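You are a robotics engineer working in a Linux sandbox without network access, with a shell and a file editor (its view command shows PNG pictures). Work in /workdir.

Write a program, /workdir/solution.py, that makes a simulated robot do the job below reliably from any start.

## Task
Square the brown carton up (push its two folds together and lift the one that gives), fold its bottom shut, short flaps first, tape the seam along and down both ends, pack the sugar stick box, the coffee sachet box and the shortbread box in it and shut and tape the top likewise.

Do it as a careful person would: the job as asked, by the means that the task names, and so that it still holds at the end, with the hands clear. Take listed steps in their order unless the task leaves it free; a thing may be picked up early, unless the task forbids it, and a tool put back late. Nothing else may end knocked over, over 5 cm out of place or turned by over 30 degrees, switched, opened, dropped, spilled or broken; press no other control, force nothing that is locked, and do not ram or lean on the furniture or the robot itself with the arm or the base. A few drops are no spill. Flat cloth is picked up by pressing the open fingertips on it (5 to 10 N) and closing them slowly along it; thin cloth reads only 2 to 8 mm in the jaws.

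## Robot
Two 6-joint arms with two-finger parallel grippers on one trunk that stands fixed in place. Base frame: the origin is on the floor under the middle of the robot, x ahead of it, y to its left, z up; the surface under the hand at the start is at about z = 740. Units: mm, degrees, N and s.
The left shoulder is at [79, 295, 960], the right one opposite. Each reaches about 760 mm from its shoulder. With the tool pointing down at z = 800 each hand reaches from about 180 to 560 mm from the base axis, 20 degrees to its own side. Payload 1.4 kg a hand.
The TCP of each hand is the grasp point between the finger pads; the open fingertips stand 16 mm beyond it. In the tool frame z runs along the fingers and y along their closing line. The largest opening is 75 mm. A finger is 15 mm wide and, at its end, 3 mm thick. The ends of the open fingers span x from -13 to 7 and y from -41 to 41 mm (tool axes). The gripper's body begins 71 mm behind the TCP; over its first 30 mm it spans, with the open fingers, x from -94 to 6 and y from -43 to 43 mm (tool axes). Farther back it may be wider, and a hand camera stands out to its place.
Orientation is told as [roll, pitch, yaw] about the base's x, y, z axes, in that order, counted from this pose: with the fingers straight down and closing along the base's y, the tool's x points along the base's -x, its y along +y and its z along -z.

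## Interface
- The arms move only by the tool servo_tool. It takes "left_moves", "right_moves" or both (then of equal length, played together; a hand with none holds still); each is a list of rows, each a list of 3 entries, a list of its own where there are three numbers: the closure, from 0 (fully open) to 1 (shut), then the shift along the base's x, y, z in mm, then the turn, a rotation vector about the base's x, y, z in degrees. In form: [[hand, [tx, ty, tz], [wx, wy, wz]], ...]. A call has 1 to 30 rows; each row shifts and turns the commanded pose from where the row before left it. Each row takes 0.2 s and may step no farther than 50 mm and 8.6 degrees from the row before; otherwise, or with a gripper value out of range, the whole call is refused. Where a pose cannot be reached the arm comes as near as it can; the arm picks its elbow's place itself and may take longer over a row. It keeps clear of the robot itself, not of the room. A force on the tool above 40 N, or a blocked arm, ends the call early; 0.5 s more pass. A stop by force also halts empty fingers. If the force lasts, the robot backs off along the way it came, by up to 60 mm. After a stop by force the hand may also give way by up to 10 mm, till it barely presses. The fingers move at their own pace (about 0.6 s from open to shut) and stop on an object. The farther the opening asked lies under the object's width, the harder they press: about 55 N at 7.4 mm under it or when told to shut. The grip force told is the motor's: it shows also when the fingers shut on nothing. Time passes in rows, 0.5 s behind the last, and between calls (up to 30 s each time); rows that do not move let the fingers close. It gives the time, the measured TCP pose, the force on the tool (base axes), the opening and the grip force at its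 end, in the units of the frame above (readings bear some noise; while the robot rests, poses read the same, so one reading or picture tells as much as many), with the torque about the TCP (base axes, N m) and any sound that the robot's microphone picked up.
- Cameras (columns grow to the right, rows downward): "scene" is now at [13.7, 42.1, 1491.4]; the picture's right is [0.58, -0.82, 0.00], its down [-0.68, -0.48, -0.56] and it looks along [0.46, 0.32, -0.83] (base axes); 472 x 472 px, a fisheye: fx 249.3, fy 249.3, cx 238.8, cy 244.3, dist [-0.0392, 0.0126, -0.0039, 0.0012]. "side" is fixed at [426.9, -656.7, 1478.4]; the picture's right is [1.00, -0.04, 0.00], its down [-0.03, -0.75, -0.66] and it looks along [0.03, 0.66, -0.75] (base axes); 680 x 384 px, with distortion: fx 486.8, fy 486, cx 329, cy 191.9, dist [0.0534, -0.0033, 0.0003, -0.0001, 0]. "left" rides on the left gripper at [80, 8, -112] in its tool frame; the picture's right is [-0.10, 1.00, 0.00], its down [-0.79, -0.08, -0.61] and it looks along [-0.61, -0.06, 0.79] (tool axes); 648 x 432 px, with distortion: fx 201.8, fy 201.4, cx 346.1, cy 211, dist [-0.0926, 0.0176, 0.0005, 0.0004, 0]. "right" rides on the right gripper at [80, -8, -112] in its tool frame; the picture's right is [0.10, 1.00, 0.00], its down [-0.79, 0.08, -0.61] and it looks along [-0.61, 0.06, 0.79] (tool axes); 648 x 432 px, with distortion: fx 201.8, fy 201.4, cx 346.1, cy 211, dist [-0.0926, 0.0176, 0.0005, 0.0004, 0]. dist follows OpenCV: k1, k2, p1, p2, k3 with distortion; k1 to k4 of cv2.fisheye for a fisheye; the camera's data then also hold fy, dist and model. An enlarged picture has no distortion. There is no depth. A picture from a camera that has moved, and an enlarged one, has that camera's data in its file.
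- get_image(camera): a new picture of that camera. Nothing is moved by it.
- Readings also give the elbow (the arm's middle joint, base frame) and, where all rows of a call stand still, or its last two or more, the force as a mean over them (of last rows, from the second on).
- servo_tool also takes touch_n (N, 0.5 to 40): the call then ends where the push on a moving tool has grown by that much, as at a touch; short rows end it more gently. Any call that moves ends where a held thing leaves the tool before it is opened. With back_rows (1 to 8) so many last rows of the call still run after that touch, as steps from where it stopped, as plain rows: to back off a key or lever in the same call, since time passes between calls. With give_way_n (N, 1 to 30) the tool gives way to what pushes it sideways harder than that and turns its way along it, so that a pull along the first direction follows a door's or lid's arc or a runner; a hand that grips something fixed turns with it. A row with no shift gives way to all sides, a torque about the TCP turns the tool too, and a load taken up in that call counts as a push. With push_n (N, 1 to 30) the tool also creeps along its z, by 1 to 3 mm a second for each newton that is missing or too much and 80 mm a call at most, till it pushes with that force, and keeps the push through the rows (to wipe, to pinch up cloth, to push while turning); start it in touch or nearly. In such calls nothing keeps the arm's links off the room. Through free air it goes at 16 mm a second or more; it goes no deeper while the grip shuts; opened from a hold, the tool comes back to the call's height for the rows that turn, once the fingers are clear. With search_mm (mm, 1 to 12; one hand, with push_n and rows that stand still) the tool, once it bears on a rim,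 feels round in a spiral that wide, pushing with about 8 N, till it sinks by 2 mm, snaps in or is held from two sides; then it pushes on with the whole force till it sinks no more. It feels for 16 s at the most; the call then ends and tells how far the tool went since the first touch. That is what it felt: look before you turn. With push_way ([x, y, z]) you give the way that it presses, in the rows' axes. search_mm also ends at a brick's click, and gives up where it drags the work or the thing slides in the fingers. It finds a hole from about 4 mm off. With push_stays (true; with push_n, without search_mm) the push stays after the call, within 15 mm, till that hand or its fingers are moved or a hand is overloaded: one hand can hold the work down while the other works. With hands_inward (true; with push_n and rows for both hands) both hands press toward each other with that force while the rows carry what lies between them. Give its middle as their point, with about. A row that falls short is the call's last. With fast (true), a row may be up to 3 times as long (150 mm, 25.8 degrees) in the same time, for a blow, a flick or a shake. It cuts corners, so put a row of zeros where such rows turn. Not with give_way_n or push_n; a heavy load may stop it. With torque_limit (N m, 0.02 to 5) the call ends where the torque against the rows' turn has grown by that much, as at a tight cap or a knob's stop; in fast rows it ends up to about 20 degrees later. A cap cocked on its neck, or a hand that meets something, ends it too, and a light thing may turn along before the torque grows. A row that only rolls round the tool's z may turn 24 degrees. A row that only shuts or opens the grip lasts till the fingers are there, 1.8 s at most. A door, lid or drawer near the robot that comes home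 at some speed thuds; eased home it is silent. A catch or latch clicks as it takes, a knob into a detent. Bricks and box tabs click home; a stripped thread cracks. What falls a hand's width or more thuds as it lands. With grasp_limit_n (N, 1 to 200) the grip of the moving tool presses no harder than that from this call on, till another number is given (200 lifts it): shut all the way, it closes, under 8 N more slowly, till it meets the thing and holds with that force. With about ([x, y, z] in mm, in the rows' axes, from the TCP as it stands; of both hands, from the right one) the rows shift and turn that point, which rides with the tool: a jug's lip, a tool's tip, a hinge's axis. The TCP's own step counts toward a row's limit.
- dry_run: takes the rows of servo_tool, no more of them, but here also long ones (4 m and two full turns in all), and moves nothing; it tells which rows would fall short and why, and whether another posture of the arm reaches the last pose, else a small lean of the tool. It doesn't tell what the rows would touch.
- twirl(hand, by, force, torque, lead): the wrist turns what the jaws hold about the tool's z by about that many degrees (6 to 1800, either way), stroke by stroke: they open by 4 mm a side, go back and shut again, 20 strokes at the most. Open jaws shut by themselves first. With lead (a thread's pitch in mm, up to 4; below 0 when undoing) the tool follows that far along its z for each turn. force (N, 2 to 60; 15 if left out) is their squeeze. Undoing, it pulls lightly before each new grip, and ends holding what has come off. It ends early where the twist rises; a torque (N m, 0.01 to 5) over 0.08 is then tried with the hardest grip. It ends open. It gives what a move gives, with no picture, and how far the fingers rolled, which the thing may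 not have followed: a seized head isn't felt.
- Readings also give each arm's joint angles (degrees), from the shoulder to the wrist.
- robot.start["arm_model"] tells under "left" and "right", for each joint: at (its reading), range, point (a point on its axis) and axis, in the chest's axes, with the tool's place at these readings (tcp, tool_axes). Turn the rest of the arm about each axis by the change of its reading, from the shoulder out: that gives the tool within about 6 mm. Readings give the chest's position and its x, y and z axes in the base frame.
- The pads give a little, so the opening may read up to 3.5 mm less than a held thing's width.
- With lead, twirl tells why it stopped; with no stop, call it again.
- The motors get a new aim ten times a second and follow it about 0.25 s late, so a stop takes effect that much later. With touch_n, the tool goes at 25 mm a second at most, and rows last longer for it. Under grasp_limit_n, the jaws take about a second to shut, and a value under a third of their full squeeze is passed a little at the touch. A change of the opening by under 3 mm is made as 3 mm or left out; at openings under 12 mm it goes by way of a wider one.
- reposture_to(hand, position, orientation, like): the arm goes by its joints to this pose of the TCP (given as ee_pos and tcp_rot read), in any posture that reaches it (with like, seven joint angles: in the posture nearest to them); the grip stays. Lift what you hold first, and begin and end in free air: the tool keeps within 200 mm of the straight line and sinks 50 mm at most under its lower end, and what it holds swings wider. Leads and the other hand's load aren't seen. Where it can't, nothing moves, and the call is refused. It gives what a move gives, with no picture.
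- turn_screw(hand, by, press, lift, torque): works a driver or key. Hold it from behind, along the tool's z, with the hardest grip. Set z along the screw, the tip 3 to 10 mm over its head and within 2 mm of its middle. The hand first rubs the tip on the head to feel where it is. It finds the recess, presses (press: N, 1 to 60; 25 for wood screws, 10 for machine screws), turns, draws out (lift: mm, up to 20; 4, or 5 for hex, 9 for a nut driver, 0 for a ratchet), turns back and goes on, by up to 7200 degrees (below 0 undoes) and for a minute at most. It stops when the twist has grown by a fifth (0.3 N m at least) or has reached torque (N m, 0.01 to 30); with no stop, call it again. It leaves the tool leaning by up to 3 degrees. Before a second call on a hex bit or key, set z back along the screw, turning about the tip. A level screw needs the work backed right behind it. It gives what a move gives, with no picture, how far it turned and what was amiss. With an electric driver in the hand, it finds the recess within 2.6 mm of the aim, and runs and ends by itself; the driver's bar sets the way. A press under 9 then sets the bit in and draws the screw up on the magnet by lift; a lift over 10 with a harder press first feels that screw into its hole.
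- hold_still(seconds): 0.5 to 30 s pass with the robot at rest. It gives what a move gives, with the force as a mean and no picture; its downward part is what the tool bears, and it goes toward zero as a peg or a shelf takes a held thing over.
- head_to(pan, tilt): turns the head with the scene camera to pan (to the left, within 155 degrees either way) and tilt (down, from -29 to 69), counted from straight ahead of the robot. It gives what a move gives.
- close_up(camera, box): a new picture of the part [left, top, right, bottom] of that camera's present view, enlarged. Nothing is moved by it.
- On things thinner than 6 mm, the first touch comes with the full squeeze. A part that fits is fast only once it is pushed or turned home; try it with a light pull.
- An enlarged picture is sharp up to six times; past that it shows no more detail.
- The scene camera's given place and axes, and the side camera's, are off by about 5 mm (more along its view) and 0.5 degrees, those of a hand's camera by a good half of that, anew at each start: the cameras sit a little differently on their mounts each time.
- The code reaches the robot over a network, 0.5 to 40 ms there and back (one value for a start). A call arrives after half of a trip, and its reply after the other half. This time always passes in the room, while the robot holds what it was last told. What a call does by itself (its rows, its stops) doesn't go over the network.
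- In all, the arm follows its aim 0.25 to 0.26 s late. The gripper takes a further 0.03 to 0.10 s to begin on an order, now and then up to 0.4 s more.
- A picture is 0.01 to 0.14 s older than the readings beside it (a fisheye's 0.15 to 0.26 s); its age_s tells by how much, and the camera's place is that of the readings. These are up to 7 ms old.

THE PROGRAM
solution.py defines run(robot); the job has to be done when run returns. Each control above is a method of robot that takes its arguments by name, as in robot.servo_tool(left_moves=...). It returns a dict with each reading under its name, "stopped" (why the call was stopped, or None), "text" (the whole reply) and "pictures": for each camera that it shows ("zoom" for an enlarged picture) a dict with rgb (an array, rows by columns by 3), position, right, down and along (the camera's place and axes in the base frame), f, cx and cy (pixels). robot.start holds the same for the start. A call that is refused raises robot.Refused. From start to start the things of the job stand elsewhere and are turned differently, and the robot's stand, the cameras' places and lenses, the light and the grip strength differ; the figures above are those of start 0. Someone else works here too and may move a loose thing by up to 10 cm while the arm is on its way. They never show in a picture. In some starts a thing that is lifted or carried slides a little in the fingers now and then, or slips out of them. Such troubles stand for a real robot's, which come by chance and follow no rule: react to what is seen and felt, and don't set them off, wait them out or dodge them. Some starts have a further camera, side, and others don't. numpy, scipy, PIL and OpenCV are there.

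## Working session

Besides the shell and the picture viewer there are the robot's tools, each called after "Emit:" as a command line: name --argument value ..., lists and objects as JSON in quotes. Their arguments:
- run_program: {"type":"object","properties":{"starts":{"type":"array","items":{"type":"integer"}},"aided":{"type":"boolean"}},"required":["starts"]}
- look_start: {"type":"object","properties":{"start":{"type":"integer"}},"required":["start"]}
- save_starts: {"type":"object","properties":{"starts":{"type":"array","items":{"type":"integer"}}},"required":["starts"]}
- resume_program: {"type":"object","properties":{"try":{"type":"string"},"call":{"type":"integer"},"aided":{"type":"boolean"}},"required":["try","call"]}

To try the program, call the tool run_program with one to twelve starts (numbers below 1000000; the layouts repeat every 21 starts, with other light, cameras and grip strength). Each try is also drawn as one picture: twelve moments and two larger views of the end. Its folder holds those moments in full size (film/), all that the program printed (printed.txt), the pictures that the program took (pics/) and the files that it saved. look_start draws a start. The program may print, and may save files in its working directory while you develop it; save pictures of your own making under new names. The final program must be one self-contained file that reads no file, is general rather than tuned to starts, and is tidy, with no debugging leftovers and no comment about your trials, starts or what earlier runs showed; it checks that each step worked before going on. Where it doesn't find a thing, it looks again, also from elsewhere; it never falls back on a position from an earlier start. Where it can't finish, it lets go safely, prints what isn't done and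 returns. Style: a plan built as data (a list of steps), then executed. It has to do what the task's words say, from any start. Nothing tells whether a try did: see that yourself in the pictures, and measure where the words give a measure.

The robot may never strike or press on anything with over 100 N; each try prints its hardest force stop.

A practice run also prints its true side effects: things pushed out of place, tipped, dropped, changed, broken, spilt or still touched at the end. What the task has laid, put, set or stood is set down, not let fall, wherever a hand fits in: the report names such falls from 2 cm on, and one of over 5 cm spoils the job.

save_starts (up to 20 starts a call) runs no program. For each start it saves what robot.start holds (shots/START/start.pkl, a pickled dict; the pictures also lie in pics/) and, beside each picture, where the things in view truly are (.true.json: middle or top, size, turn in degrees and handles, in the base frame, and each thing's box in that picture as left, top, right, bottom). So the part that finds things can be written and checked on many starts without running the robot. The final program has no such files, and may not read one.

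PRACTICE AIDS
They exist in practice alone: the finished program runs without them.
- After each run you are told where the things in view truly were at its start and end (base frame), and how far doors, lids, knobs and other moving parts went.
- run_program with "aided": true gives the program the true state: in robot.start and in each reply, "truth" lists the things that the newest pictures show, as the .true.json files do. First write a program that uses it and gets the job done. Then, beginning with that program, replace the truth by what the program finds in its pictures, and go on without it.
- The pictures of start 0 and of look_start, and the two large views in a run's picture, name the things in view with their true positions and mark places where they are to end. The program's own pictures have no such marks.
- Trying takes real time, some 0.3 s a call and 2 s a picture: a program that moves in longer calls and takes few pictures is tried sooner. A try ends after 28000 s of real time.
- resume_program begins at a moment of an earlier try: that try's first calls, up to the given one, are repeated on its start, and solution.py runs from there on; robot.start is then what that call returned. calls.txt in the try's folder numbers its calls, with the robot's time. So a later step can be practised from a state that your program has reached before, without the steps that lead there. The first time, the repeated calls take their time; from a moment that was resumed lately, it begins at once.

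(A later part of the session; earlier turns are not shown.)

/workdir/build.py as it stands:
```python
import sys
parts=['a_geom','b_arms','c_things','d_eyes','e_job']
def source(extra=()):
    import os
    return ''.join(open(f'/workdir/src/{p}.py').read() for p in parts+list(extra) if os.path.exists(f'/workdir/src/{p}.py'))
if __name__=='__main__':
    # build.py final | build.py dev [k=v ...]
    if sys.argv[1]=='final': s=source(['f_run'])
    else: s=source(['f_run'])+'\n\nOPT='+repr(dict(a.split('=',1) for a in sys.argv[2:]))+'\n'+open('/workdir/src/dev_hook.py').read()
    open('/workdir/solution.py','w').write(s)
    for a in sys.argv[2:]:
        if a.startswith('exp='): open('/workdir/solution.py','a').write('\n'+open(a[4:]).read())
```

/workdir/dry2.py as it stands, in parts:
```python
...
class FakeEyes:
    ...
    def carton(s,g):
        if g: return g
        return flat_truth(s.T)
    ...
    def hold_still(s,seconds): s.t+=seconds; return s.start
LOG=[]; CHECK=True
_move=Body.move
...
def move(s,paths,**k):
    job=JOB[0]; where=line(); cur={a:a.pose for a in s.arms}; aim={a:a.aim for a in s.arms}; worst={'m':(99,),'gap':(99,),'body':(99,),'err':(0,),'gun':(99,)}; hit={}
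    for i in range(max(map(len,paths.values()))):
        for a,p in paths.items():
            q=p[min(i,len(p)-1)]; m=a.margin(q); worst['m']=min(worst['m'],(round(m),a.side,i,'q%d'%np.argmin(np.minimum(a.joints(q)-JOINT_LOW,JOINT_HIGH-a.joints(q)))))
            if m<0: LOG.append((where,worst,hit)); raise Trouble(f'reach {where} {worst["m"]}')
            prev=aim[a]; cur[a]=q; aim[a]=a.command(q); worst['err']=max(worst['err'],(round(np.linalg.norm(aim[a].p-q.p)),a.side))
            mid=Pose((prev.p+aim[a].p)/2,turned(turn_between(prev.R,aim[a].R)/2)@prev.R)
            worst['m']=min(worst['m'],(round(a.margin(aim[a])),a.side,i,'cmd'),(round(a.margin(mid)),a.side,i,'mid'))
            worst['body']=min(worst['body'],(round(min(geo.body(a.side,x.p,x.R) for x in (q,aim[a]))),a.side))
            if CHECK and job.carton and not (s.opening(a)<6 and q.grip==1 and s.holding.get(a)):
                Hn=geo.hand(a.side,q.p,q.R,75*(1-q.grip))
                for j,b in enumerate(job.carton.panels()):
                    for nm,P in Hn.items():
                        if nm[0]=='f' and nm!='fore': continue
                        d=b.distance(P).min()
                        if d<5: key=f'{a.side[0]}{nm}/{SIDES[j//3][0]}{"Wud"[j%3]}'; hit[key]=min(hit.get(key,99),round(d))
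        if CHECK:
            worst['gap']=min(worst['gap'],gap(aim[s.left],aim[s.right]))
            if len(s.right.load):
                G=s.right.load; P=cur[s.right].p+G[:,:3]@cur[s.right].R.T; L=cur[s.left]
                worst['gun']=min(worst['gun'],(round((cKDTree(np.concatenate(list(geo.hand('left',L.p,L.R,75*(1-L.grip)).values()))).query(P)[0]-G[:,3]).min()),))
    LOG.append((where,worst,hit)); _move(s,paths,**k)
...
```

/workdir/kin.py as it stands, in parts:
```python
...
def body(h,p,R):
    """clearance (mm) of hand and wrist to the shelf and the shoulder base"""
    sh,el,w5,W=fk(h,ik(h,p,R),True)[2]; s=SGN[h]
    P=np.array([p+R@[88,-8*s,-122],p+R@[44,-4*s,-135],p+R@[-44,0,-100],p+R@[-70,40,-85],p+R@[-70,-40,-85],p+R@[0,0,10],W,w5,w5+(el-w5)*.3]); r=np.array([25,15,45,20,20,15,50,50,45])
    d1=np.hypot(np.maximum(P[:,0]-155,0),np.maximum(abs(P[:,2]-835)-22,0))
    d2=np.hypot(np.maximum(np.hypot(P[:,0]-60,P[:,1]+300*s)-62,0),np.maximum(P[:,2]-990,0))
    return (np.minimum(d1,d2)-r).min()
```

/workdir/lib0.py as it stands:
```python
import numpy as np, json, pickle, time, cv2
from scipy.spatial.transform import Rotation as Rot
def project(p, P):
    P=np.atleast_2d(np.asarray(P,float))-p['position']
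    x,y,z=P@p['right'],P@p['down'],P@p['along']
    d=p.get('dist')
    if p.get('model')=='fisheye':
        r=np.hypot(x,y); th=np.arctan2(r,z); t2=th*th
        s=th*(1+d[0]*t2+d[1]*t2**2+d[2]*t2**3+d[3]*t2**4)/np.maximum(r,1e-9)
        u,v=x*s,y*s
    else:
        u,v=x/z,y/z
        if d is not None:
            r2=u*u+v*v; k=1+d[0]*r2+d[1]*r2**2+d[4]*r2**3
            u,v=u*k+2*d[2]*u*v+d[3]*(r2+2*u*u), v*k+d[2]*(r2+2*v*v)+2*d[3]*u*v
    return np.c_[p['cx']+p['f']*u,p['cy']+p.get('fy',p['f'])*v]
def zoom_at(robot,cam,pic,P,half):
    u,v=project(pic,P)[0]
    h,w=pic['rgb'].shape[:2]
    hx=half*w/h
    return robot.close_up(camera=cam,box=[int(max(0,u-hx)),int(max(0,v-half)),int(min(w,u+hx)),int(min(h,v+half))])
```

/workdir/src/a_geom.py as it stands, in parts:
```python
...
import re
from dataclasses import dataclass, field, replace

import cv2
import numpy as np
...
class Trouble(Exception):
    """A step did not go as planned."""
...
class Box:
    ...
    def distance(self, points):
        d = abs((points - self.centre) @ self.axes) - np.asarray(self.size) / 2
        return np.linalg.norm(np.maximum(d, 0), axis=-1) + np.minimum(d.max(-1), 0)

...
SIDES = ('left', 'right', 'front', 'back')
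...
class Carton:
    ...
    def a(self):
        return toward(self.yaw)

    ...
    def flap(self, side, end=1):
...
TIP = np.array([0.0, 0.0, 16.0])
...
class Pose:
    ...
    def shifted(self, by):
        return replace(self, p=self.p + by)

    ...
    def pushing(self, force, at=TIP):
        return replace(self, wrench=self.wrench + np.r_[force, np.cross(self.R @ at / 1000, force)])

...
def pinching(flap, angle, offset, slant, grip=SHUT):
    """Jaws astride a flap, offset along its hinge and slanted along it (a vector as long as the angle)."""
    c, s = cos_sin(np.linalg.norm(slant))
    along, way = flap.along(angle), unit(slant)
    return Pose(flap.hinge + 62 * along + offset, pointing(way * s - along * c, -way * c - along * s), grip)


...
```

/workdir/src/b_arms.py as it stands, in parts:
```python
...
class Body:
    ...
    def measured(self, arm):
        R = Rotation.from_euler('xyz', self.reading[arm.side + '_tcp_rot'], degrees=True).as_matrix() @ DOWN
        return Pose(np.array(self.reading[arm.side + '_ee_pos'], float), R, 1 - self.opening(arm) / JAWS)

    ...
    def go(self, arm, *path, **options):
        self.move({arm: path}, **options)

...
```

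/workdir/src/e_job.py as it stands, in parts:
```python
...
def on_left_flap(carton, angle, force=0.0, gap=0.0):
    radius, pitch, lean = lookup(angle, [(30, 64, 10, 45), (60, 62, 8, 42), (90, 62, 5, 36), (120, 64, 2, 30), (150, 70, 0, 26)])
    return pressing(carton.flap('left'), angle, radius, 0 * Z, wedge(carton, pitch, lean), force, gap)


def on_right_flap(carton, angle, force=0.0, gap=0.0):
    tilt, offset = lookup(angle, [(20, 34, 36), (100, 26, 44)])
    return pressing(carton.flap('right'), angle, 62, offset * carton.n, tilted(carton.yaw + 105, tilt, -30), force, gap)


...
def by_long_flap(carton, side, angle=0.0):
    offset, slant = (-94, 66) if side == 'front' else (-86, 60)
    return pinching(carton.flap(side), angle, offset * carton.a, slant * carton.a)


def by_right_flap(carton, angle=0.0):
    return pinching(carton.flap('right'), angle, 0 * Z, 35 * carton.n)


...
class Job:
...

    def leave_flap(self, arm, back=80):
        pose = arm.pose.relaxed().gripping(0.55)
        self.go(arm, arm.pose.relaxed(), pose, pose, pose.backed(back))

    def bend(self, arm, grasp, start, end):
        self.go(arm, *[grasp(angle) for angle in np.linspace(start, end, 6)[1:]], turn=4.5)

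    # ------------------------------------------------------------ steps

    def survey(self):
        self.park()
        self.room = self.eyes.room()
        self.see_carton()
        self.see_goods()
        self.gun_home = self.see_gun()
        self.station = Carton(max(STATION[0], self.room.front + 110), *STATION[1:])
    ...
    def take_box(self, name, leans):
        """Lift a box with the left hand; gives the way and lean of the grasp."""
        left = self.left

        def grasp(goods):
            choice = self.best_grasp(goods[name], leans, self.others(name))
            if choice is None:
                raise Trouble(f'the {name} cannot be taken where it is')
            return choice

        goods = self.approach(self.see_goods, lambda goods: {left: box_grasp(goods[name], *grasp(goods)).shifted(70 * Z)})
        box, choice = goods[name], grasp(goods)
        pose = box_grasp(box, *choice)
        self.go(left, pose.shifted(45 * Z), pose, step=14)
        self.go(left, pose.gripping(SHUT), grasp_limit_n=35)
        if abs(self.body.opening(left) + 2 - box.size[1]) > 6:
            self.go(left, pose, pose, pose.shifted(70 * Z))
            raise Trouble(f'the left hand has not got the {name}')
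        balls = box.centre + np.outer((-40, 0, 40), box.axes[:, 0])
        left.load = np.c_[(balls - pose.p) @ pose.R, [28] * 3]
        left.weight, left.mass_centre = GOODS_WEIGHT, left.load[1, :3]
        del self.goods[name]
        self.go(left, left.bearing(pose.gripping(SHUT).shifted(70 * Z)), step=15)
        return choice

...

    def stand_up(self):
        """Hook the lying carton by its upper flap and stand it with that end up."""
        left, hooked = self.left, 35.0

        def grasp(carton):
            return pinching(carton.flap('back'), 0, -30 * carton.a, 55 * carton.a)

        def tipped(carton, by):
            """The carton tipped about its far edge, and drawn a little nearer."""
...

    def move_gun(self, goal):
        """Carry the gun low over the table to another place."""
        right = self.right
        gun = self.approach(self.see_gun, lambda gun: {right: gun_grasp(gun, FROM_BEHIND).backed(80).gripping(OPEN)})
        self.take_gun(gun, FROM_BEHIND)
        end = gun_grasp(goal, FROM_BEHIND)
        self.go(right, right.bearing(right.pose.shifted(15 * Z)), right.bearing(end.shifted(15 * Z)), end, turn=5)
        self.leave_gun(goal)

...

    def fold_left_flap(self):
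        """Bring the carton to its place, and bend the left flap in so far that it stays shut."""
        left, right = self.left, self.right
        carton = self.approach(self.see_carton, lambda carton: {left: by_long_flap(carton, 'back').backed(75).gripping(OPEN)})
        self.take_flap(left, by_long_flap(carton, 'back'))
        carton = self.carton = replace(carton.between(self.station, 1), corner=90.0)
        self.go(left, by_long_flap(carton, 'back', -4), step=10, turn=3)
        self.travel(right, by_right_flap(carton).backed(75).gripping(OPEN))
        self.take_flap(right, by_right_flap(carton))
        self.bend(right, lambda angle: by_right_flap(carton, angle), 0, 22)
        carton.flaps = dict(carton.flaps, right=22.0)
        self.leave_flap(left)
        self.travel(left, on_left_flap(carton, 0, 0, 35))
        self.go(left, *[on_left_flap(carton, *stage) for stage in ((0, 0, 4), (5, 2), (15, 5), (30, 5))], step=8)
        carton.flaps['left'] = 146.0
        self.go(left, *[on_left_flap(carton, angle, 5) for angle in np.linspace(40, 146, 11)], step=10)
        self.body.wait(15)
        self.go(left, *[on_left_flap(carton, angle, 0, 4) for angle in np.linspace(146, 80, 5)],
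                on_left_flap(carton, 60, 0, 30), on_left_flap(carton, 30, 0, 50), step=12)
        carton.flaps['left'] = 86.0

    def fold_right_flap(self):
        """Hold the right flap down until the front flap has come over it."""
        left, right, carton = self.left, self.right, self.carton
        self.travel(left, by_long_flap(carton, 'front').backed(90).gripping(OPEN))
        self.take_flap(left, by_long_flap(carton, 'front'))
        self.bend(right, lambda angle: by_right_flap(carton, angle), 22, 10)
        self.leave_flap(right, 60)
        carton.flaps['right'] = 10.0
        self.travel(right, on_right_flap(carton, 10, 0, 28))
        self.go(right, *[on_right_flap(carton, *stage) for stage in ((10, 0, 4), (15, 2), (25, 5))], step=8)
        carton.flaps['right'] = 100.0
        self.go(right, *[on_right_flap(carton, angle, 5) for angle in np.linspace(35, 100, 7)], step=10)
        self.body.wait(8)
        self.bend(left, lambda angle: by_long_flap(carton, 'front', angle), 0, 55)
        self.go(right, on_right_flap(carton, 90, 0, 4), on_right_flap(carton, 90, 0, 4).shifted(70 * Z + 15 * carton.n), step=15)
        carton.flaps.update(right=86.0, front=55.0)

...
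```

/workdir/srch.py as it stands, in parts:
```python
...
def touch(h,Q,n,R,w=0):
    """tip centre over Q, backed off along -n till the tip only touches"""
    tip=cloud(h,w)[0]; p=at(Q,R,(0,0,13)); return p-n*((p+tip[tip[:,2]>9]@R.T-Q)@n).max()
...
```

View /workdir/v/a.png

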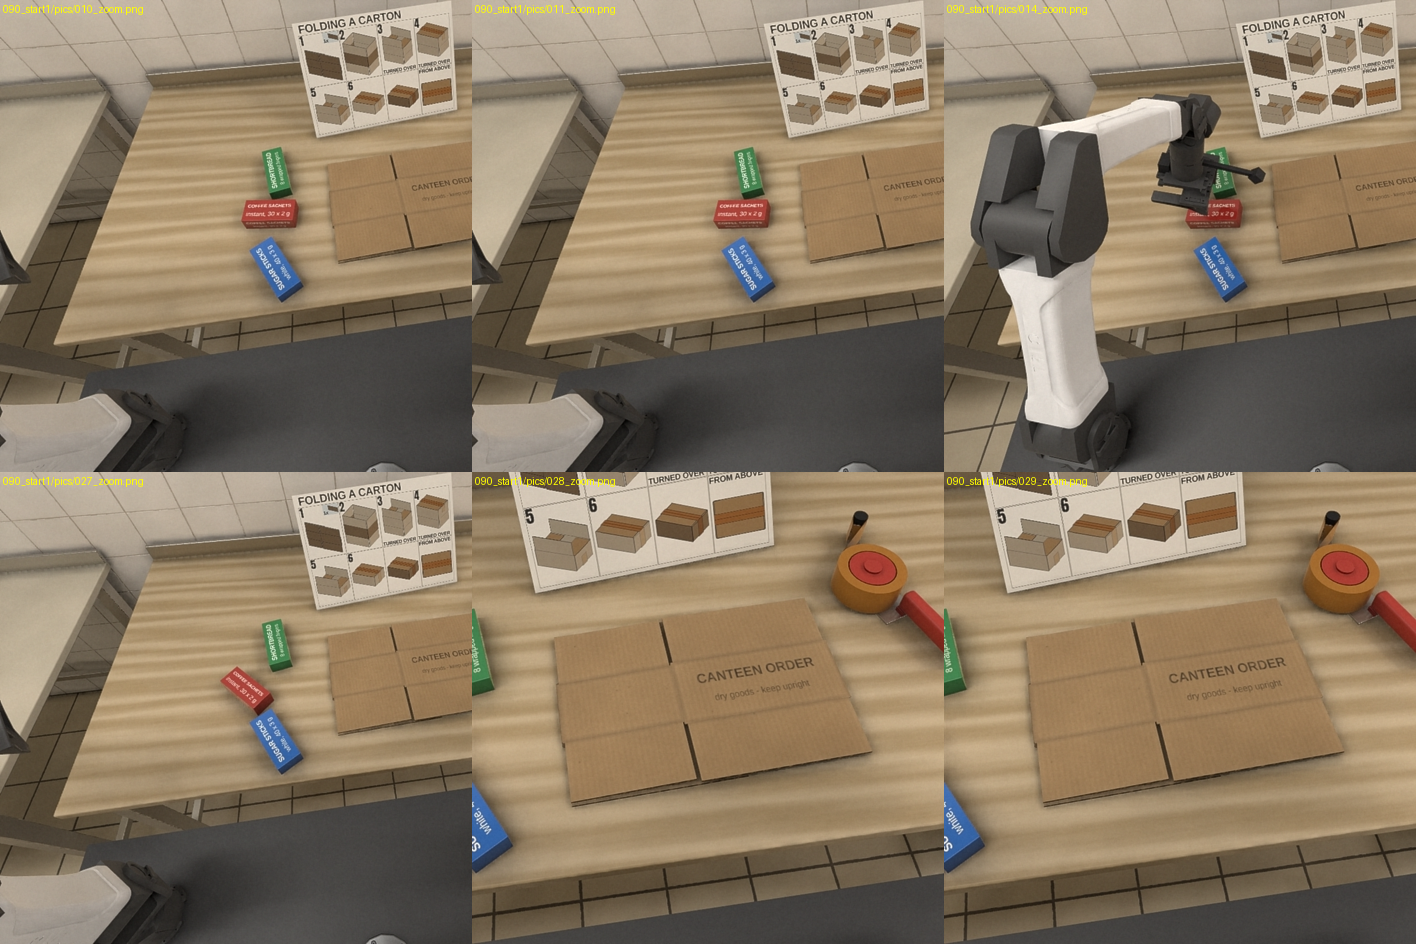

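```bash
cd /workdir
python3 - <<'EOF'
p='src/e_job.py'; s=open(p).read()
s=s.replace("grasp_limit_n=35","grasp_limit_n=18")
s=s.replace("def by_right_flap(","""def by_handle(carton, angle=0.0):
    \"\"\"The grasp on the back flap by which the open carton is held and carried.\"\"\"
    return pinching(carton.flap('back'), angle, -30 * carton.a, 55 * carton.a)


def by_right_flap(""")
s=s.replace("""        def grasp(carton):
            return pinching(carton.flap('back'), 0, -30 * carton.a, 55 * carton.a)

""","")
i=s.index("    def stand_up"); j=s.index("    def move_gun")
s=s[:i]+s[i:j].replace("grasp(","by_handle(")+s[j:]
i=s.index("    def fold_left_flap"); j=s.index("    def fold_right_flap")
s=s[:i]+s[i:j].replace("by_long_flap(carton, 'back')","by_handle(carton)").replace("by_long_flap(carton, 'back', -4)","by_handle(carton, -4)")+s[j:]
open(p,'w').write(s)
p='dry2.py'; s=open(p).read()
s=s.replace("""                        if nm[0]=='f' and nm!='fore': continue
                        d=b.distance(P).min()
                        if d<5:""","""                        d=b.distance(P).min()
                        if nm[0]=='f' and nm!='fore':
                            if FING and d<2: key=f'{a.side[0]}F/{SIDES[j//3][0]}{"Wud"[j%3]}'; hit[key]=min(hit.get(key,99),round(d))
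                        elif d<5:""").replace("LOG=[]; CHECK=True","import os\nLOG=[]; CHECK=True; FING='FING' in os.environ")
open(p,'w').write(s)
EOF
FING=1 python3 dry2.py 15 1 | grep -v " t=" | grep -v "square_up\|slide_carton"; python3 build.py dev v=fold_left_flap,fold_right_flap,fold_long_flaps upto=9 resume=090_start1:73
```

```text
    carry coffee sachet box [462. 197.] -> [460. 250.] 45
    stand_up:952 {'lF/bu': -2}
    shut_on_flap:653<take_flap:661 {'lF/bu': -2}
    fold_left_flap:1006 {'lF/bu': -2}
    shut_on_flap:653<take_flap:661 {'rF/ru': -2}
    bend:668<fold_left_flap:1009 {'rF/ru': -2}
    leave_flap:665<fold_left_flap:1011 {'lF/bu': -2}
    fold_left_flap:1013 {'lF/lu': -2}
    fold_left_flap:1015 {'lF/lu': -1}
    shut_on_flap:653<take_flap:661 {'lF/fu': -2}
    bend:668<fold_right_flap:1026 {'rF/ru': -2}
    leave_flap:665<fold_right_flap:1027 {'rF/ru': -2}
    fold_right_flap:1030 {'rF/ru': -1}
    fold_right_flap:1032 {'rF/ru': -1}
    bend:668<fold_right_flap:1034 {'lF/fu': 0, 'lrail/bu': 4}
    fold_long_flaps:1042 {'rF/fu': -2}
    leave_flap:665<fold_long_flaps:1043 {'lF/fu': -2, 'lrail/bu': 4}
    fold_long_flaps:1045 {'rF/ru': -1, 'rF/fu': -1}
    shut_on_flap:653<take_flap:661 {'lF/bu': -2}
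    leave_flap:665<fold_long_flaps:1052 {'lF/bu': -1}
    fold_long_flaps:1055 {'lF/lu': -2, 'lF/fu': -1, 'lF/bu': -1}
    fold_long_flaps:1056 {'lF/lu': 1, 'lF/bu': 0}
    tape_seam:1083 {'lF/bu': -1, 'lF/lu': -1}
    together:634<follow:1111 {'lF/lW': 0, 'rF/rW': 0}
    together:634<follow:1111 {'lF/lW': 0, 'rF/rW': 0, 'lF/lu': 2, 'rF/ru': 2}
    together:634<follow:1111 {'lF/lW': 0, 'rF/rW': 0}
    stand_up:952 {'lF/bu': -2}
    leave_flap:665<stand_up:960 {'lF/ld': 1, 'lF/bW': -1, 'lF/bd': -2}
    set_box_down:763<pack:836 {'lF/bu': 2}
    set_box_down:763<pack:836 {'lF/fu': 1}
```

Emit:
resume_program --try "090_start1" --call 73 --aided true

```text
start 1: the program ran to its end; ended at 290 s after 37 calls; force stops 0; side effects: order coffee broken; order carton right bottom is still touched; picture: runs/091_start1/film.png
truly, at the start (base frame, mm): brown carton middle [471.0, -60.0, 742.0], turned -88.0 degrees; sugar stick box middle [330.0, 179.0, 758.0], turned 31.0 degrees; brown carton inside top [427.0, -62.0, 828.0], turned -88.0 degrees; coffee sachet box middle [462.0, 197.0, 760.0], turned -97.0 degrees; shortbread box middle [582.0, 190.0, 757.0], turned 12.0 degrees; brown carton left bottom flap middle [380.0, -29.0, 749.0], turned to 0.0 degrees (shut 90.0, open 0.0); brown carton front bottom flap middle [377.0, -64.0, 742.0], turned to 0.0 degrees (shut 90.0, open 0.0); brown carton back bottom flap middle [384.0, -234.0, 752.0], turned to 0.0 degrees (shut 90.0, open 0.0); brown carton left wall middle [470.0, -25.0, 749.0], turned to 2.0 degrees (shut 90.0, open 0.0); brown carton right bottom flap middle [390.0, -269.0, 745.0], turned to -0.0 degrees (shut 90.0, open 0.0); brown carton back wall middle [478.0, -230.0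, 752.0], turned to 178.0 degrees (shut 90.0, open 0.0); brown carton left top flap middle [559.0, -21.0, 749.0], turned to 0.0 degrees (shut 90.0, open 0.0); brown carton right wall middle [480.0, -265.0, 745.0], turned to 2.0 degrees (shut 90.0, open 0.0); brown carton front top flap middle [565.0, -56.0, 742.0], turned to 0.0 degrees (shut 90.0, open 0.0); brown carton back top flap middle [572.0, -226.0, 752.0], turned to 0.0 degrees (shut 90.0, open 0.0); brown carton right top flap middle [570.0, -261.0, 745.0], turned to -0.0 degrees (shut 90.0, open 0.0)
truly, at the end (base frame, mm): brown carton middle [355.0, -138.0, 876.0], turned -82.0 degrees; sugar stick box middle [330.0, 179.0, 758.0], turned 31.0 degrees; brown carton inside top [440.0, -126.0, 921.0], turned -82.0 degrees; coffee sachet box middle [457.0, 250.0, 760.0], turned -135.0 degrees; shortbread box middle [582.0, 190.0, 757.0], turned 12.0 degrees; brown carton right bottom flap middle [453.0, -207.0, 928.0], turned to 83.7 degrees (shut 90.0, open 0.0); brown carton left bottom flap middle [424.0, -14.0, 966.0], turned to 7.8 degrees (shut 90.0, open 0.0); brown carton front bottom flap middle [355.0, -138.0, 970.0], turned to 0.1 degrees (shut 90.0, open 0.0); brown carton back wall middle [527.0, -120.0, 876.0], turned to 92.2 degrees (shut 90.0, open 0.0); brown carton right wall middle [458.0, -249.0, 876.0], turned to 87.8 degrees (shut 90.0, open 0.0); brown carton back bottom flap middle [528.0, -120.0, 970.0], turned to -1.5 degrees (shut 90.0, open 0.0); brown carton left wall middle [424.0, -8.0, 876.0], turned to 87.8 degrees (shut 90.0, open 0.0); brown carton front top flap middle [355.0, -138.0, 783.0], turned to 1.1 degrees (shut 90.0, open 0.0); brown carton back top flap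 middle [527.0, -120.0, 783.0], turned to 0.5 degrees (shut 90.0, open 0.0); brown carton right top flap middle [458.0, -249.0, 787.0], turned to 0.6 degrees (shut 90.0, open 0.0); brown carton left top flap middle [424.0, -8.0, 787.0], turned to 0.3 degrees (shut 90.0, open 0.0)
truly, parts that move: brown carton left bottom flap turns from 90 (shut) to 0 (open) degrees: 0 at the start, 0 to 23.7 on the way, 7.8 at the end; brown carton front bottom flap turns from 90 (shut) to 0 (open) degrees: 0 at the start, -12.9 to 0.1 on the way, 0.1 at the end; brown carton back bottom flap turns from 90 (shut) to 0 (open) degrees: 0 at the start, -6.8 to 2.7 on the way, -1.5 at the end; brown carton left wall turns from 90 (shut) to 0 (open) degrees: 2 at the start, 2 to 135 on the way, 87.8 at the end; brown carton right bottom flap turns from 90 (shut) to 0 (open) degrees: -0 at the start, -0 to 83.7 on the way, 83.7 at the end; brown carton back wall turns from 90 (shut) to 0 (open) degrees: 178 at the start, 45 to 178 on the way, 92.2 at the end; brown carton left top flap turns from 90 (shut) to 0 (open) degrees: 0 at the start, -2.3 to 0.6 on the way, 0.3 at the end; brown carton right wall turns from 90 (shut) to 0 (open) degrees: 2 at the start, 2 to 135 on the way, 87.8 at the end
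   76 approach:629 (424,-62) yaw -46 al 86  el[ 0. -3.  5.] 
   78 take_flap:660 (424,-62) yaw -46 al 86  el[-3.  2.  0.] 
   79 shut_on_flap:653 (422,-62) yaw -47 al 87 b2 el[-2.  1.  2.] 
   80 fold_left_flap:1006 (420,-56) yaw -46 al 87  el[ 2. -3.  3.] 
   82 fold_left_flap:1007 (419,-56) yaw -46 al 87  er[-1.  2. -0.] 
   83 take_flap:660 (418,-56) yaw -46 al 87  er[-1. -0.  3.] 
   84 shut_on_flap:653 (425,-63) yaw -46 al 94 r2 er[ 3. -3.  2.] 
   85 bend:668 (425,-60) yaw -46 r22 er[ 5. -2.  4.] 
   86 leave_flap:665 (425,-60) yaw -46 r22 el[ 2. -4.  1.] 
   87 fold_left_flap:1012 (425,-60) yaw -46 r22 el[-1. -3.  5.] 
   88 fold_left_flap:1013 (430,-67) yaw -47 tip -2 al 93 l12 r23 el[ -8.   6. -11.] 
   89 fold_left_flap:1015 (446,-74) yaw -48 roll 3 dz 5 al 94 l24 r24 el[-18.  14.  41.] 
   91 fold_left_flap:1017 (434,-64) yaw -46 al 94 l11 r23 el[ 0. -3.  1.] 
6 #91 t=234 fold the left bottom flap: (434,-64) yaw -46 al 94 l11 r23  
   92 fold_right_flap:1024 (434,-64) yaw -46 al 94 l11 r23 el[ 1. -0.  2.] 
   93 take_flap:660 (434,-64) yaw -46 al 94 l20 r23 el[-4.  3. -2.] 
   94 shut_on_flap:653 (430,-66) yaw -45 l11 r23 f-2 el[-2.  2.  1.] 
   95 bend:668 (428,-66) yaw -45 al 94 l11 r12 f-2 er[ 5. -5.  4.] 
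   96 leave_flap:665 (430,-69) yaw -45 l11 r12 f-2 er[ 1. -0. -4.] 
   98 fold_right_flap:1029 (430,-70) yaw -45 l11 r12 f-2 er[-1.  4.  4.] 
   99 fold_right_flap:1030 (422,-58) yaw -45 al 100 l11 r22 f-2 er[-3.  3. -1.] 
   100 fold_right_flap:1032 (426,-51) yaw -43 al 99 l11 r36 f-4 er[ 35. -14.  31.] 
   102 bend:668 (451,-50) yaw -53 tip -10 dz -5 al 104 l15 r37 f-8 b-2 el[12. -4. 47.] 
   103 fold_right_flap:1035 (436,-78) yaw -61 tip -17 dz -6 al 101 l13 r36 f-6 er[ 0. -1.  2.] 
7 #103 t=272 fold the right bottom flap: (436,-78) yaw -61 tip -17 dz -6 al 101 l13 r36 f-6  
   104 fold_long_flaps:1041 (420,-94) yaw -68 tip -18 dz -6 al 101 l13 r36 f-5 er[17. 14. 17.] 
   105 fold_long_flaps:1042 (420,-92) yaw -68 tip -17 dz -6 al 101 l13 r35 f-5 er[14.  3. 35.] 
   106 leave_flap:665 (433,-54) yaw -74 al 87 l10 r15 f-12 el[ 3. -8. 23.] 
   107 fold_long_flaps:1045 (436,-64) yaw -76 al 82 l9 r50 f-13 b-7 er[-12.  36.   9.] 
   108 fold_long_flaps:1046 (441,-128) yaw -82 l8 r83 el[-0. -4.  5.] 
   109 take_flap:660 (441,-128) yaw -82 l8 r84 el[-3. -0.  0.] 
   110 shut_on_flap:653 (441,-128) yaw -82 l8 r84 el[-2. -0.  1.] 
FAILED fold the long bottom flaps: the left hand has not got the flap | 110 (441,-128) yaw -82 l8 r84
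```

```bash
cd /workdir && cat runs/058_start1/solution.py; cut -c1-200 runs/058_start1/printed.txt | head -30; grep -n "def pushflap\|def lpush\|def rpush" -A14 lab.py | head -60
```

```text
import sys; sys.path.insert(0,'/workdir')
from lab import *
def run(robot):
    b=Lab(robot); b.resume('056_start1',67)
    C=np.array([380,-40,877.]); a=A(-88); n=np.cross(Z,a)
    b.go(right=(*rbase(C,a,70,55,-8),1)); b.st('leaned')
    P=lambda *k:shortL(C,a,*k)
    b.go(left=[P(0,0,4),P(5,2),P(15,5),P(30,5)],step=8); b.st(30)
    for f0 in (60,90,125): b.go(left=[P(f0-20,5),P(f0-10,5),P(f0,5)],step=10); b.st(f0)
    b.call('hold_still',seconds=15); b.st('held')
    b.go(left=[P(f,0,4) for f in np.linspace(125,70,5)]+[P(60,0,30),P(30,0,50)],step=12); b.st('released')
    for f in (15,30,45,55): b.go(right=(*rbase(C,a,70,55,f),1),turn=4); b.st(f'back {f}')
    b.pic('scene'); b.st('rest')
68 leaned [384. -46. 878.] yaw -86 az 0 tz -89 bb=-3 lW=90 rb=87 el[ 1. -1. -0.] er[-1. -0. -2.]
69 30 [388. -57. 878.] yaw -86 az 0 tz -90 bb=-3 lb=15 lW=92 rb=87 el[ 1. 17. -4.] er[ 2. -4. -2.]
70 60 [390. -58. 877.] yaw -85 az 0 tz -90 bb=-3 lb=49 lW=92 rb=87 el[ 8. 12.  9.] er[ 3. -5. -2.]
71 90 [390. -58. 877.] yaw -85 az 0 tz -90 bb=-3 lb=87 lW=92 rb=87 el[13. -0. 21.] er[ 3. -5. -2.]
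72 125 [387. -46. 877.] yaw -86 az 0 tz -90 bb=-3 lb=130 lW=88 rb=87 el[ 13. -13.  16.] er[ 1. -1. -2.]
73 held [387. -45. 877.] yaw -86 az 0 tz -90 bb=-3 lb=130 lW=88 rb=87 el[ 12. -13.  14.] er[ 1. -1. -2.]
74 released [387. -45. 877.] yaw -86 az 0 tz -90 bb=-3 lb=79 lW=88 rb=87 el[ 1. -2. -1.] er[ 0. -1. -2.]
75 back 15 [381. -44. 880.] yaw -86 az 0 tz -87 bb=14 lb=79 lW=88 rb=87 el[ 1. -1. -1.] er[-2. -1.  2.]
76 back 30 [374. -44. 884.] yaw -86 az -0 tz -85 bb=24 lb=80 lW=88 rb=88 el[ 1. -1. -1.] er[-7.  0.  9.]
77 back 45 [380. -40. 882.] yaw -87 az 0 tz -86 bb=43 lb=84 lW=88 rb=89 el[ 1. -1. -1.] er[-0.  2.  3.]
78 back 55 [380. -40. 882.] yaw -87 az 0 tz -87 bb=53 lb=86 lW=88 rb=89 el[ 1. -1. -1.] er[0. 2. 3.]
79 rest [380. -40. 882.] yaw -87 az 0 tz -87 bb=53 lb=86 lW=88 rb=89 el[ 1. -1. -1.] er[0. 2. 3.]
```

```bash
cd /workdir && grep -n "def shortL" -A14 lab.py; grep -n "def shortR" -A14 lab.py; grep -n "def rbase" -A6 lab.py; cat runs/060_start1/solution.py; cut -c1-170 runs/060_start1/printed.txt
```

```text
139:def shortL(C,a,f,F,off=0):
140-    n=np.cross(Z,a)
141-    r,pi,le,no,yw=lerp(f,(0,30,60,90,120,150),[(64,20,45,20,15),(64,20,45,20,15),(62,15,38,20,10),(62,10,30,15,5),(64,5,24,5,0),(70,2,24,0,0)])
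142-    return press('left',C-116.5*a+47*Z+no*n,a,f,r,wedgeL(a,pi,le,yw),F,off)
143-def frontL(C,a,f,F,off=0):
144-    n=np.cross(Z,a); r,tl=lerp(f,(0,30,60,90),[(66,50),(64,50),(60,45),(55,38)])
145-    return press('left',C-82.5*n+51*Z-55*a,n,f,r,ori(yaw(n)-25,tl,0),F,off)
146-def backR(C,a,f,F,off=0):
147-    n=np.cross(Z,a); r,tl=lerp(f,(0,30,60,90),[(66,35),(64,35),(60,32),(55,28)])
148-    return press('right',C+82.5*n+51*Z+60*a,-n,f,r,ori(yaw(n)+15,tl,0),F,off)
149-def holdL(T,a,u,F,off=0,lean=50):
150-    R=wedgeL(a,0,lean); return (*ff('left',at(T+u*a+Z*(5+off),R),R,-Z*F),0)
151-GP=np.array([-45,-19,0.]); ROL=np.array([141.5,-50.5,0.]); RGO=rot(Y,-15)@frame(-Z,x=X); RGN=rot(Y,-40)@frame(-Z,x=-X)
152-def gunR(s,psi):
153-    c,si=cs(psi); u=-Z*c-s*si; v=-s*c+Z*si
132:def shortR(C,a,sg,f,F,off=0):
133-    n=np.cross(Z,a)
134-    r,pi,le,no,yw=lerp(f,(0,30,60,90,120,150),[(66,35,28,48,-28),(64,32,28,48,-25),(62,28,28,42,-20),(62,18,28,25,-15),(64,9,24,10,-10),(70,2,24,0,-5)] if sg>0 else [(66,20,26,-10,0),(64,16,28,-10,0),(62,10,28,-10,0),(62,3,30,-10,0),(64,2,24,-10,0),(70,2,24,-8,0)])
135-    return press('right',C+sg*116.5*a+47*Z+no*n,-sg*a,f,r,wedge(a,pi,le,yw),F,off)
136-def rbase(C,a,u,g,f=0,r=62):
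137-    n=np.cross(Z,a); co,si=cs(f); d=Z*co-n*si; c,s=cs(g)
138-    return C+86*n+51*Z+r*d+u*a, frame(-d*c-a*s,y=-(n*co+Z*si))
139-def shortL(C,a,f,F,off=0):
140-    n=np.cross(Z,a)
141-    r,pi,le,no,yw=lerp(f,(0,30,60,90,120,150),[(64,20,45,20,15),(64,20,45,20,15),(62,15,38,20,10),(62,10,30,15,5),(64,5,24,5,0),(70,2,24,0,0)])
142-    return press('left',C-116.5*a+47*Z+no*n,a,f,r,wedgeL(a,pi,le,yw),F,off)
143-def frontL(C,a,f,F,off=0):
144-    n=np.cross(Z,a); r,tl=lerp(f,(0,30,60,90),[(66,50),(64,50),(60,45),(55,38)])
145-    return press('left',C-82.5*n+51*Z-55*a,n,f,r,ori(yaw(n)-25,tl,0),F,off)
146-def backR(C,a,f,F,off=0):
136:def rbase(C,a,u,g,f=0,r=62):
137-    n=np.cross(Z,a); co,si=cs(f); d=Z*co-n*si; c,s=cs(g)
138-    return C+86*n+51*Z+r*d+u*a, frame(-d*c-a*s,y=-(n*co+Z*si))
139-def shortL(C,a,f,F,off=0):
140-    n=np.cross(Z,a)
141-    r,pi,le,no,yw=lerp(f,(0,30,60,90,120,150),[(64,20,45,20,15),(64,20,45,20,15),(62,15,38,20,10),(62,10,30,15,5),(64,5,24,5,0),(70,2,24,0,0)])
142-    return press('left',C-116.5*a+47*Z+no*n,a,f,r,wedgeL(a,pi,le,yw),F,off)
import sys; sys.path.insert(0,'/workdir')
from lab import *
def run(robot):
    b=Lab(robot); b.resume('058_start1',73)
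    C=np.array([380,-40,877.]); a=A(-88); n=np.cross(Z,a)
    P=lambda *k:shortL(C,a,*k)
    b.go(left=[P(135,5),P(146,5)],step=10); b.call('hold_still',seconds=15); b.st('held')
    b.go(left=[P(f,0,4) for f in np.linspace(146,80,5)]+[P(60,0,30),P(30,0,50)],step=12); b.st('released')
    G=lambda f:lgrip(C,a,-1,-88,68,f)
    p,R=G(0); b.go(left=[(p-R[:,2]*110+Z*20,R,0),(p,R,0)],step=25,turn=8); b.go(left=[(p,R,.5),(p,R,1)]); b.st('gripped')
    p,R=rbase(C,a,70,55,-8); b.go(right=[(p,R,.6),(p,R,.6),(p-R[:,2]*80-n*20,R,.6),(np.array([330,-290,1040.]),ori(45,42,0),1)],turn=8); b.st('right off')
    C=np.array([420,-110,877.]); a=A(-70); n=np.cross(Z,a)
    b.go(left=(*G(0),1),step=10,turn=3); b.st('placed')
    b.go(left=[(*G(f),1) for f in np.linspace(0,58,7)],turn=4); b.st('bent')
    Q=lambda *k:frontR(C,a,*k)
    b.go(right=[Q(50,0,40),Q(58,0,6),Q(60,2)],step=15,turn=8); b.st('on it')
    p,R=G(58); b.go(left=[(p,R,.6),(p,R,.6),(p-R[:,2]*90,R,.6)]); b.st('let go')
    b.go(right=[Q(65,5),Q(75,6),Q(90,6),Q(90,12)],step=8); b.st('pinned')
    G=lambda f:lgrip(C,a,1,-85,60,f)
    p,R=G(0); b.go(left=[(p-R[:,2]*110,R,0),(p,R,0)],step=25,turn=8); b.go(left=[(p,R,.5),(p,R,1)]); b.st('gripped')
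    b.go(left=[(*G(f),1) for f in np.linspace(0,62,7)],turn=4); b.call('hold_still',seconds=4); b.st('bent')
    p,R=G(35); b.go(left=[(p,R,1),(p,R,.6),(p,R,.6),(p-R[:,2]*90,R,.6)],turn=8); b.st('let go')
    P=lambda *k:backL(C,a,*k)
    p,R,_=P(32,0,20); b.go(left=[(p-a*70+Z*20,R,0),(p,R,0)],step=25,turn=8); b.st('behind')
    for f0 in (50,70,90): b.go(left=[P(f0-15,4),P(f0,6)],step=8); b.st(f0)
    T=C+Z*54.5; b.go(left=holdL(T,a,-75,14,0,52)); b.st('hold')
    b.go(right=[Q(80,0,20),Q(60,0,40),(np.array([420,-400,950.]),ori(18,40,0),0)],step=30,turn=8); b.st('flat')
    b.call('head_to',pan=-25,tilt=55); b.pic('scene'); b.pic('right'); print([t for k,t in b.T.items() if 'tape' in k])
    c=np.array([602,-469,768.]); B=rot(Z,18); G=c+B@GP; R=B@RGN
    b.go(right=[(G-R[:,2]*80,R,.2),(G,R,.2)],step=25); b.go(right=[(None,None,.6),(None,None,1)]); print(b.r['right_grip_width'])
    G2=np.array([450,-470,768.]); B2=rot(Z,55)
    b.go(right=[gunff(G+Z*15,R,RG=RGN),gunff(G2+Z*15,B2@RGN,RG=RGN),(G2,B2@RGN,1)],step=20,turn=5)
    R=B2@RGN; R2=B2@RGO; b.go(right=[(G2,R,.3),(G2,R,.3),(G2+Z*90,R,.3)]); b.pic('right'); print([t for k,t in b.T.items() if 'tape' in k])
    b.go(right=[(G2+Z*110,B2@R0,.3),(G2+Z*110,rot(Z,-35)@R0,.3),(G2+Z*110,R2,.3),(G2,R2,.3)],turn=8.5)
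    b.go(right=[(None,None,.6),(None,None,1)]); print(b.r['right_grip_width'])
    b.go(right=[gunff(G2+Z*40,R2),gunff(G2+Z*150,R2)],step=20); b.pic('scene'); b.pic('right'); print([t for k,t in b.T.items() if 'tape' in k]); b.st('gun up')
75 held [387. -44. 877.] yaw -86 az 0 tz -90 bb=-3 lb=152 lW=88 rb=87 el[  6. -13.   7.] er[ 1. -0. -2.]
76 released [386. -44. 877.] yaw -86 az 0 tz -90 bb=-3 lb=94 lW=88 rb=87 el[ 2. -1. -1.] er[ 1. -0. -2.]
78 gripped [386. -44. 877.] yaw -86 az 0 tz -90 bb=-3 fb=-2 lb=93 lW=88 rb=87 el[ 0. -2.  3.] er[ 0. -0. -2.]
!! margin  right -15.8 5 14 [  2.3  43.2  40.6 103.8  35.  -89.5]
!!  None ['right hand out of reach, approached as far as the arm can: row 5 (row 5: joint 4 at its end (1 is at the shoulder); short by 21.0 mm and 0.0 degrees)']
79 right off [385. -46. 877.] yaw -88 az 0 tz -90 fb=-2 lb=93 lW=88 rb=87 el[ 0. -2.  3.] er[0. 0. 0.]
80 placed [ 405. -116.  877.] yaw -73 az 0 tz -89 bb=6 lb=93 lW=92 rb=87 el[-11.  -1.   2.] er[ 8. -2. -1.]
81 bent [ 402. -118.  878.] yaw -74 az 1 tz -89 bb=5 fb=54 lb=93 lW=91 rb=88 el[-9. -3.  5.] er[8. 0. 1.]
82 on it [ 350. -122.  879.] yaw -94 az 0 tz -87 bb=21 bt=8 fb=51 lb=93 lW=92 rb=89 el[-29.   5.  12.] er[10. 13. 34.]
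83 let go [354. -46. 887.] yaw -119 az -4 tz -85 bb=2 bt=-7 fb=39 lb=93 lW=88 rb=88 el[ -8. -16.   7.] er[ 5. 41. 43.]
84 pinned [355. -40. 888.] yaw -117 az -1 tz -84 bb=6 bt=-14 fb=39 lb=93 lW=88 rb=88 el[ -1. -10.   6.] er[ 53.  63. 106.]
86 gripped [424. -87. 890.] yaw -130 az 0 tz -74 bb=28 bt=11 fb=32 lb=93 lW=92 rb=89 rt=3 el[ 3.  5. 30.] er[94. 26. 96.]
88 bent [427. -91. 891.] yaw -130 az 0 tz -73 bb=31 bt=10 fb=39 lb=93 lW=92 rb=89 rt=2 el[ 9. -1. 35.] er[95. 22. 95.]
89 let go [430. -93. 893.] yaw -132 az 0 tz -70 bb=33 bt=10 fb=27 lb=93 lt=-2 lW=92 rb=88 rt=2 el[ 2. -2.  2.] er[95. 19. 93.]
90 behind [432. -97. 894.] yaw -134 az 0 tz -66 bb=37 bt=9 fb=29 lb=93 lt=-2 lW=92 rb=88 rt=2 el[4. 4. 5.] er[96. 15. 89.]
91 50 [433. -98. 894.] yaw -134 az 0 tz -65 bb=38 bt=9 fb=40 lb=93 lt=-3 lW=92 rb=89 rt=2 el[54. -3. 55.] er[97. 13. 88.]
92 70 [ 434. -100.  894.] yaw -134 az 0 tz -65 bb=38 bt=9 fb=48 lb=93 lt=-3 lW=92 rb=89 rt=2 el[ 58. -13.  76.] er[97. 13. 88.]
93 90 [ 436. -103.  895.] yaw -135 az 0 tz -63 bb=41 bt=9 fb=51 lb=93 lt=-4 lW=92 rb=89 rt=2 el[ 54. -31.  96.] er[97. 10. 85.]
!!  stopped in row 2 (left hand): the arm was blocked; the commanded pose is now the measured one []
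94 hold [ 450. -107.  898.] yaw -135 az -1 tz -66 bb=38 bt=8 fb=30 lb=92 lW=92 rb=89 el[0. 0. 0.] er[111.   5.  97.]
95 flat [ 542. -142.  876.] yaw -137 az 0 tz -90 bb=15 bt=8? fb=27 lb=92 lW=88 rb=87 el[ -5.   8. -12.] er[94. 12. 83.]
[{'name': 'red tape gun', 'centre': [602.0, -469.0, 769.0], 'size': [307.0, 125.0, 58.0], 'yaw': 18.0, 'tilt': 0, 'foot_top_z': [740.0, 798.0], 'handles': [[518.0, -515.0
0.0
[{'name': 'red tape gun', 'centre': [602.0, -469.0, 769.0], 'size': [307.0, 125.0, 58.0], 'yaw': 18.0, 'tilt': 0, 'foot_top_z': [740.0, 798.0], 'handles': [[518.0, -515.0
!!  None ['right hand out of reach, approached as far as the arm can: row 17 (row 17: joint 4 at its end (1 is at the shoulder); short by 2.0 mm and 8.0 degrees)']
0.0
[{'name': 'red tape gun', 'centre': [602.0, -469.0, 769.0], 'size': [307.0, 125.0, 58.0], 'yaw': 18.0, 'tilt': 0, 'foot_top_z': [740.0, 798.0], 'handles': [[518.0, -515.0
108 gun up [ 542. -142.  876.] yaw -137 az 0 tz -90 bb=15 bt=2? fb=27 lb=92 lW=88 rb=87 el[ -6.   8. -14.] er[-0. -3. -3.]
```

```bash
cd /workdir
python3 - <<'EOF'
p='src/e_job.py'; s=open(p).read()
s=s.replace("[(30, 64, 10, 45), (60, 62, 8, 42),","[(30, 69, 10, 42), (60, 65, 8, 40),")
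s=s.replace("    # ------------------------------------------------------------ steps",'''    def push_flap(self, arm, touch, start, end):
        """Push a flap over, making up for lag, while the other hand holds the carton against the push."""
        base = self.body.arms[arm is self.left]
        holding, shift = base.pose, np.zeros(3)
        rest = self.body.measured(base).p
        self.go(arm, touch(start, 0, 4), step=8)
        for angle in np.linspace(start, end, round((end - start) / 14) + 1):
            pose = touch(angle, 5)
            against = holding.pushing(pose.wrench[:3] * [-1, -1, 0], holding.R.T @ (pose.p + pose.R @ TIP - holding.p))
            self.move({arm: [pose.shifted(shift)], base: [against]}, step=10)
            lag = pose.p - self.body.measured(arm).p + self.body.measured(base).p - rest
            if np.linalg.norm(lag) > 35:
                raise Trouble('the flap is stuck')
            shift = shift + 0.6 * lag if angle < 75 else 0.7 * shift
        self.go(base, holding)

    # ------------------------------------------------------------ steps''')
s=s.replace("""        self.go(left, *[on_left_flap(carton, *stage) for stage in ((0, 0, 4), (5, 2), (15, 5), (30, 5))], step=8)
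        carton.flaps['left'] = 146.0
        self.go(left, *[on_left_flap(carton, angle, 5) for angle in np.linspace(40, 146, 11)], step=10)
""","""        carton.flaps['left'] = 146.0
        self.push_flap(left, partial(on_left_flap, carton), 0, 146)
""")
s=s.replace("""        self.go(right, *[on_right_flap(carton, *stage) for stage in ((10, 0, 4), (15, 2), (25, 5))], step=8)
        carton.flaps['right'] = 100.0
        self.go(right, *[on_right_flap(carton, angle, 5) for angle in np.linspace(35, 100, 7)], step=10)
""","""        carton.flaps['right'] = 100.0
        self.push_flap(right, partial(on_right_flap, carton), 10, 100)
""")
open(p,'w').write(s)
p='src/a_geom.py'; s=open(p).read()
s=s.replace("from dataclasses import dataclass, field, replace\n","from dataclasses import dataclass, field, replace\nfrom functools import partial\n")
open(p,'w').write(s)
EOF
python3 dry2.py 10 1 | grep -v " t=" | grep -v "square_up\|slide_carton"; python3 build.py dev v=fold_left_flap,fold_right_flap,fold_long_flaps upto=9 resume=090_start1:73
```

```text
    carry coffee sachet box [462. 197.] -> [460. 250.] 45
    bend:669<fold_right_flap:1049 {'lrail/bu': 4}
    leave_flap:666<fold_long_flaps:1058 {'lrail/bu': 4}
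```

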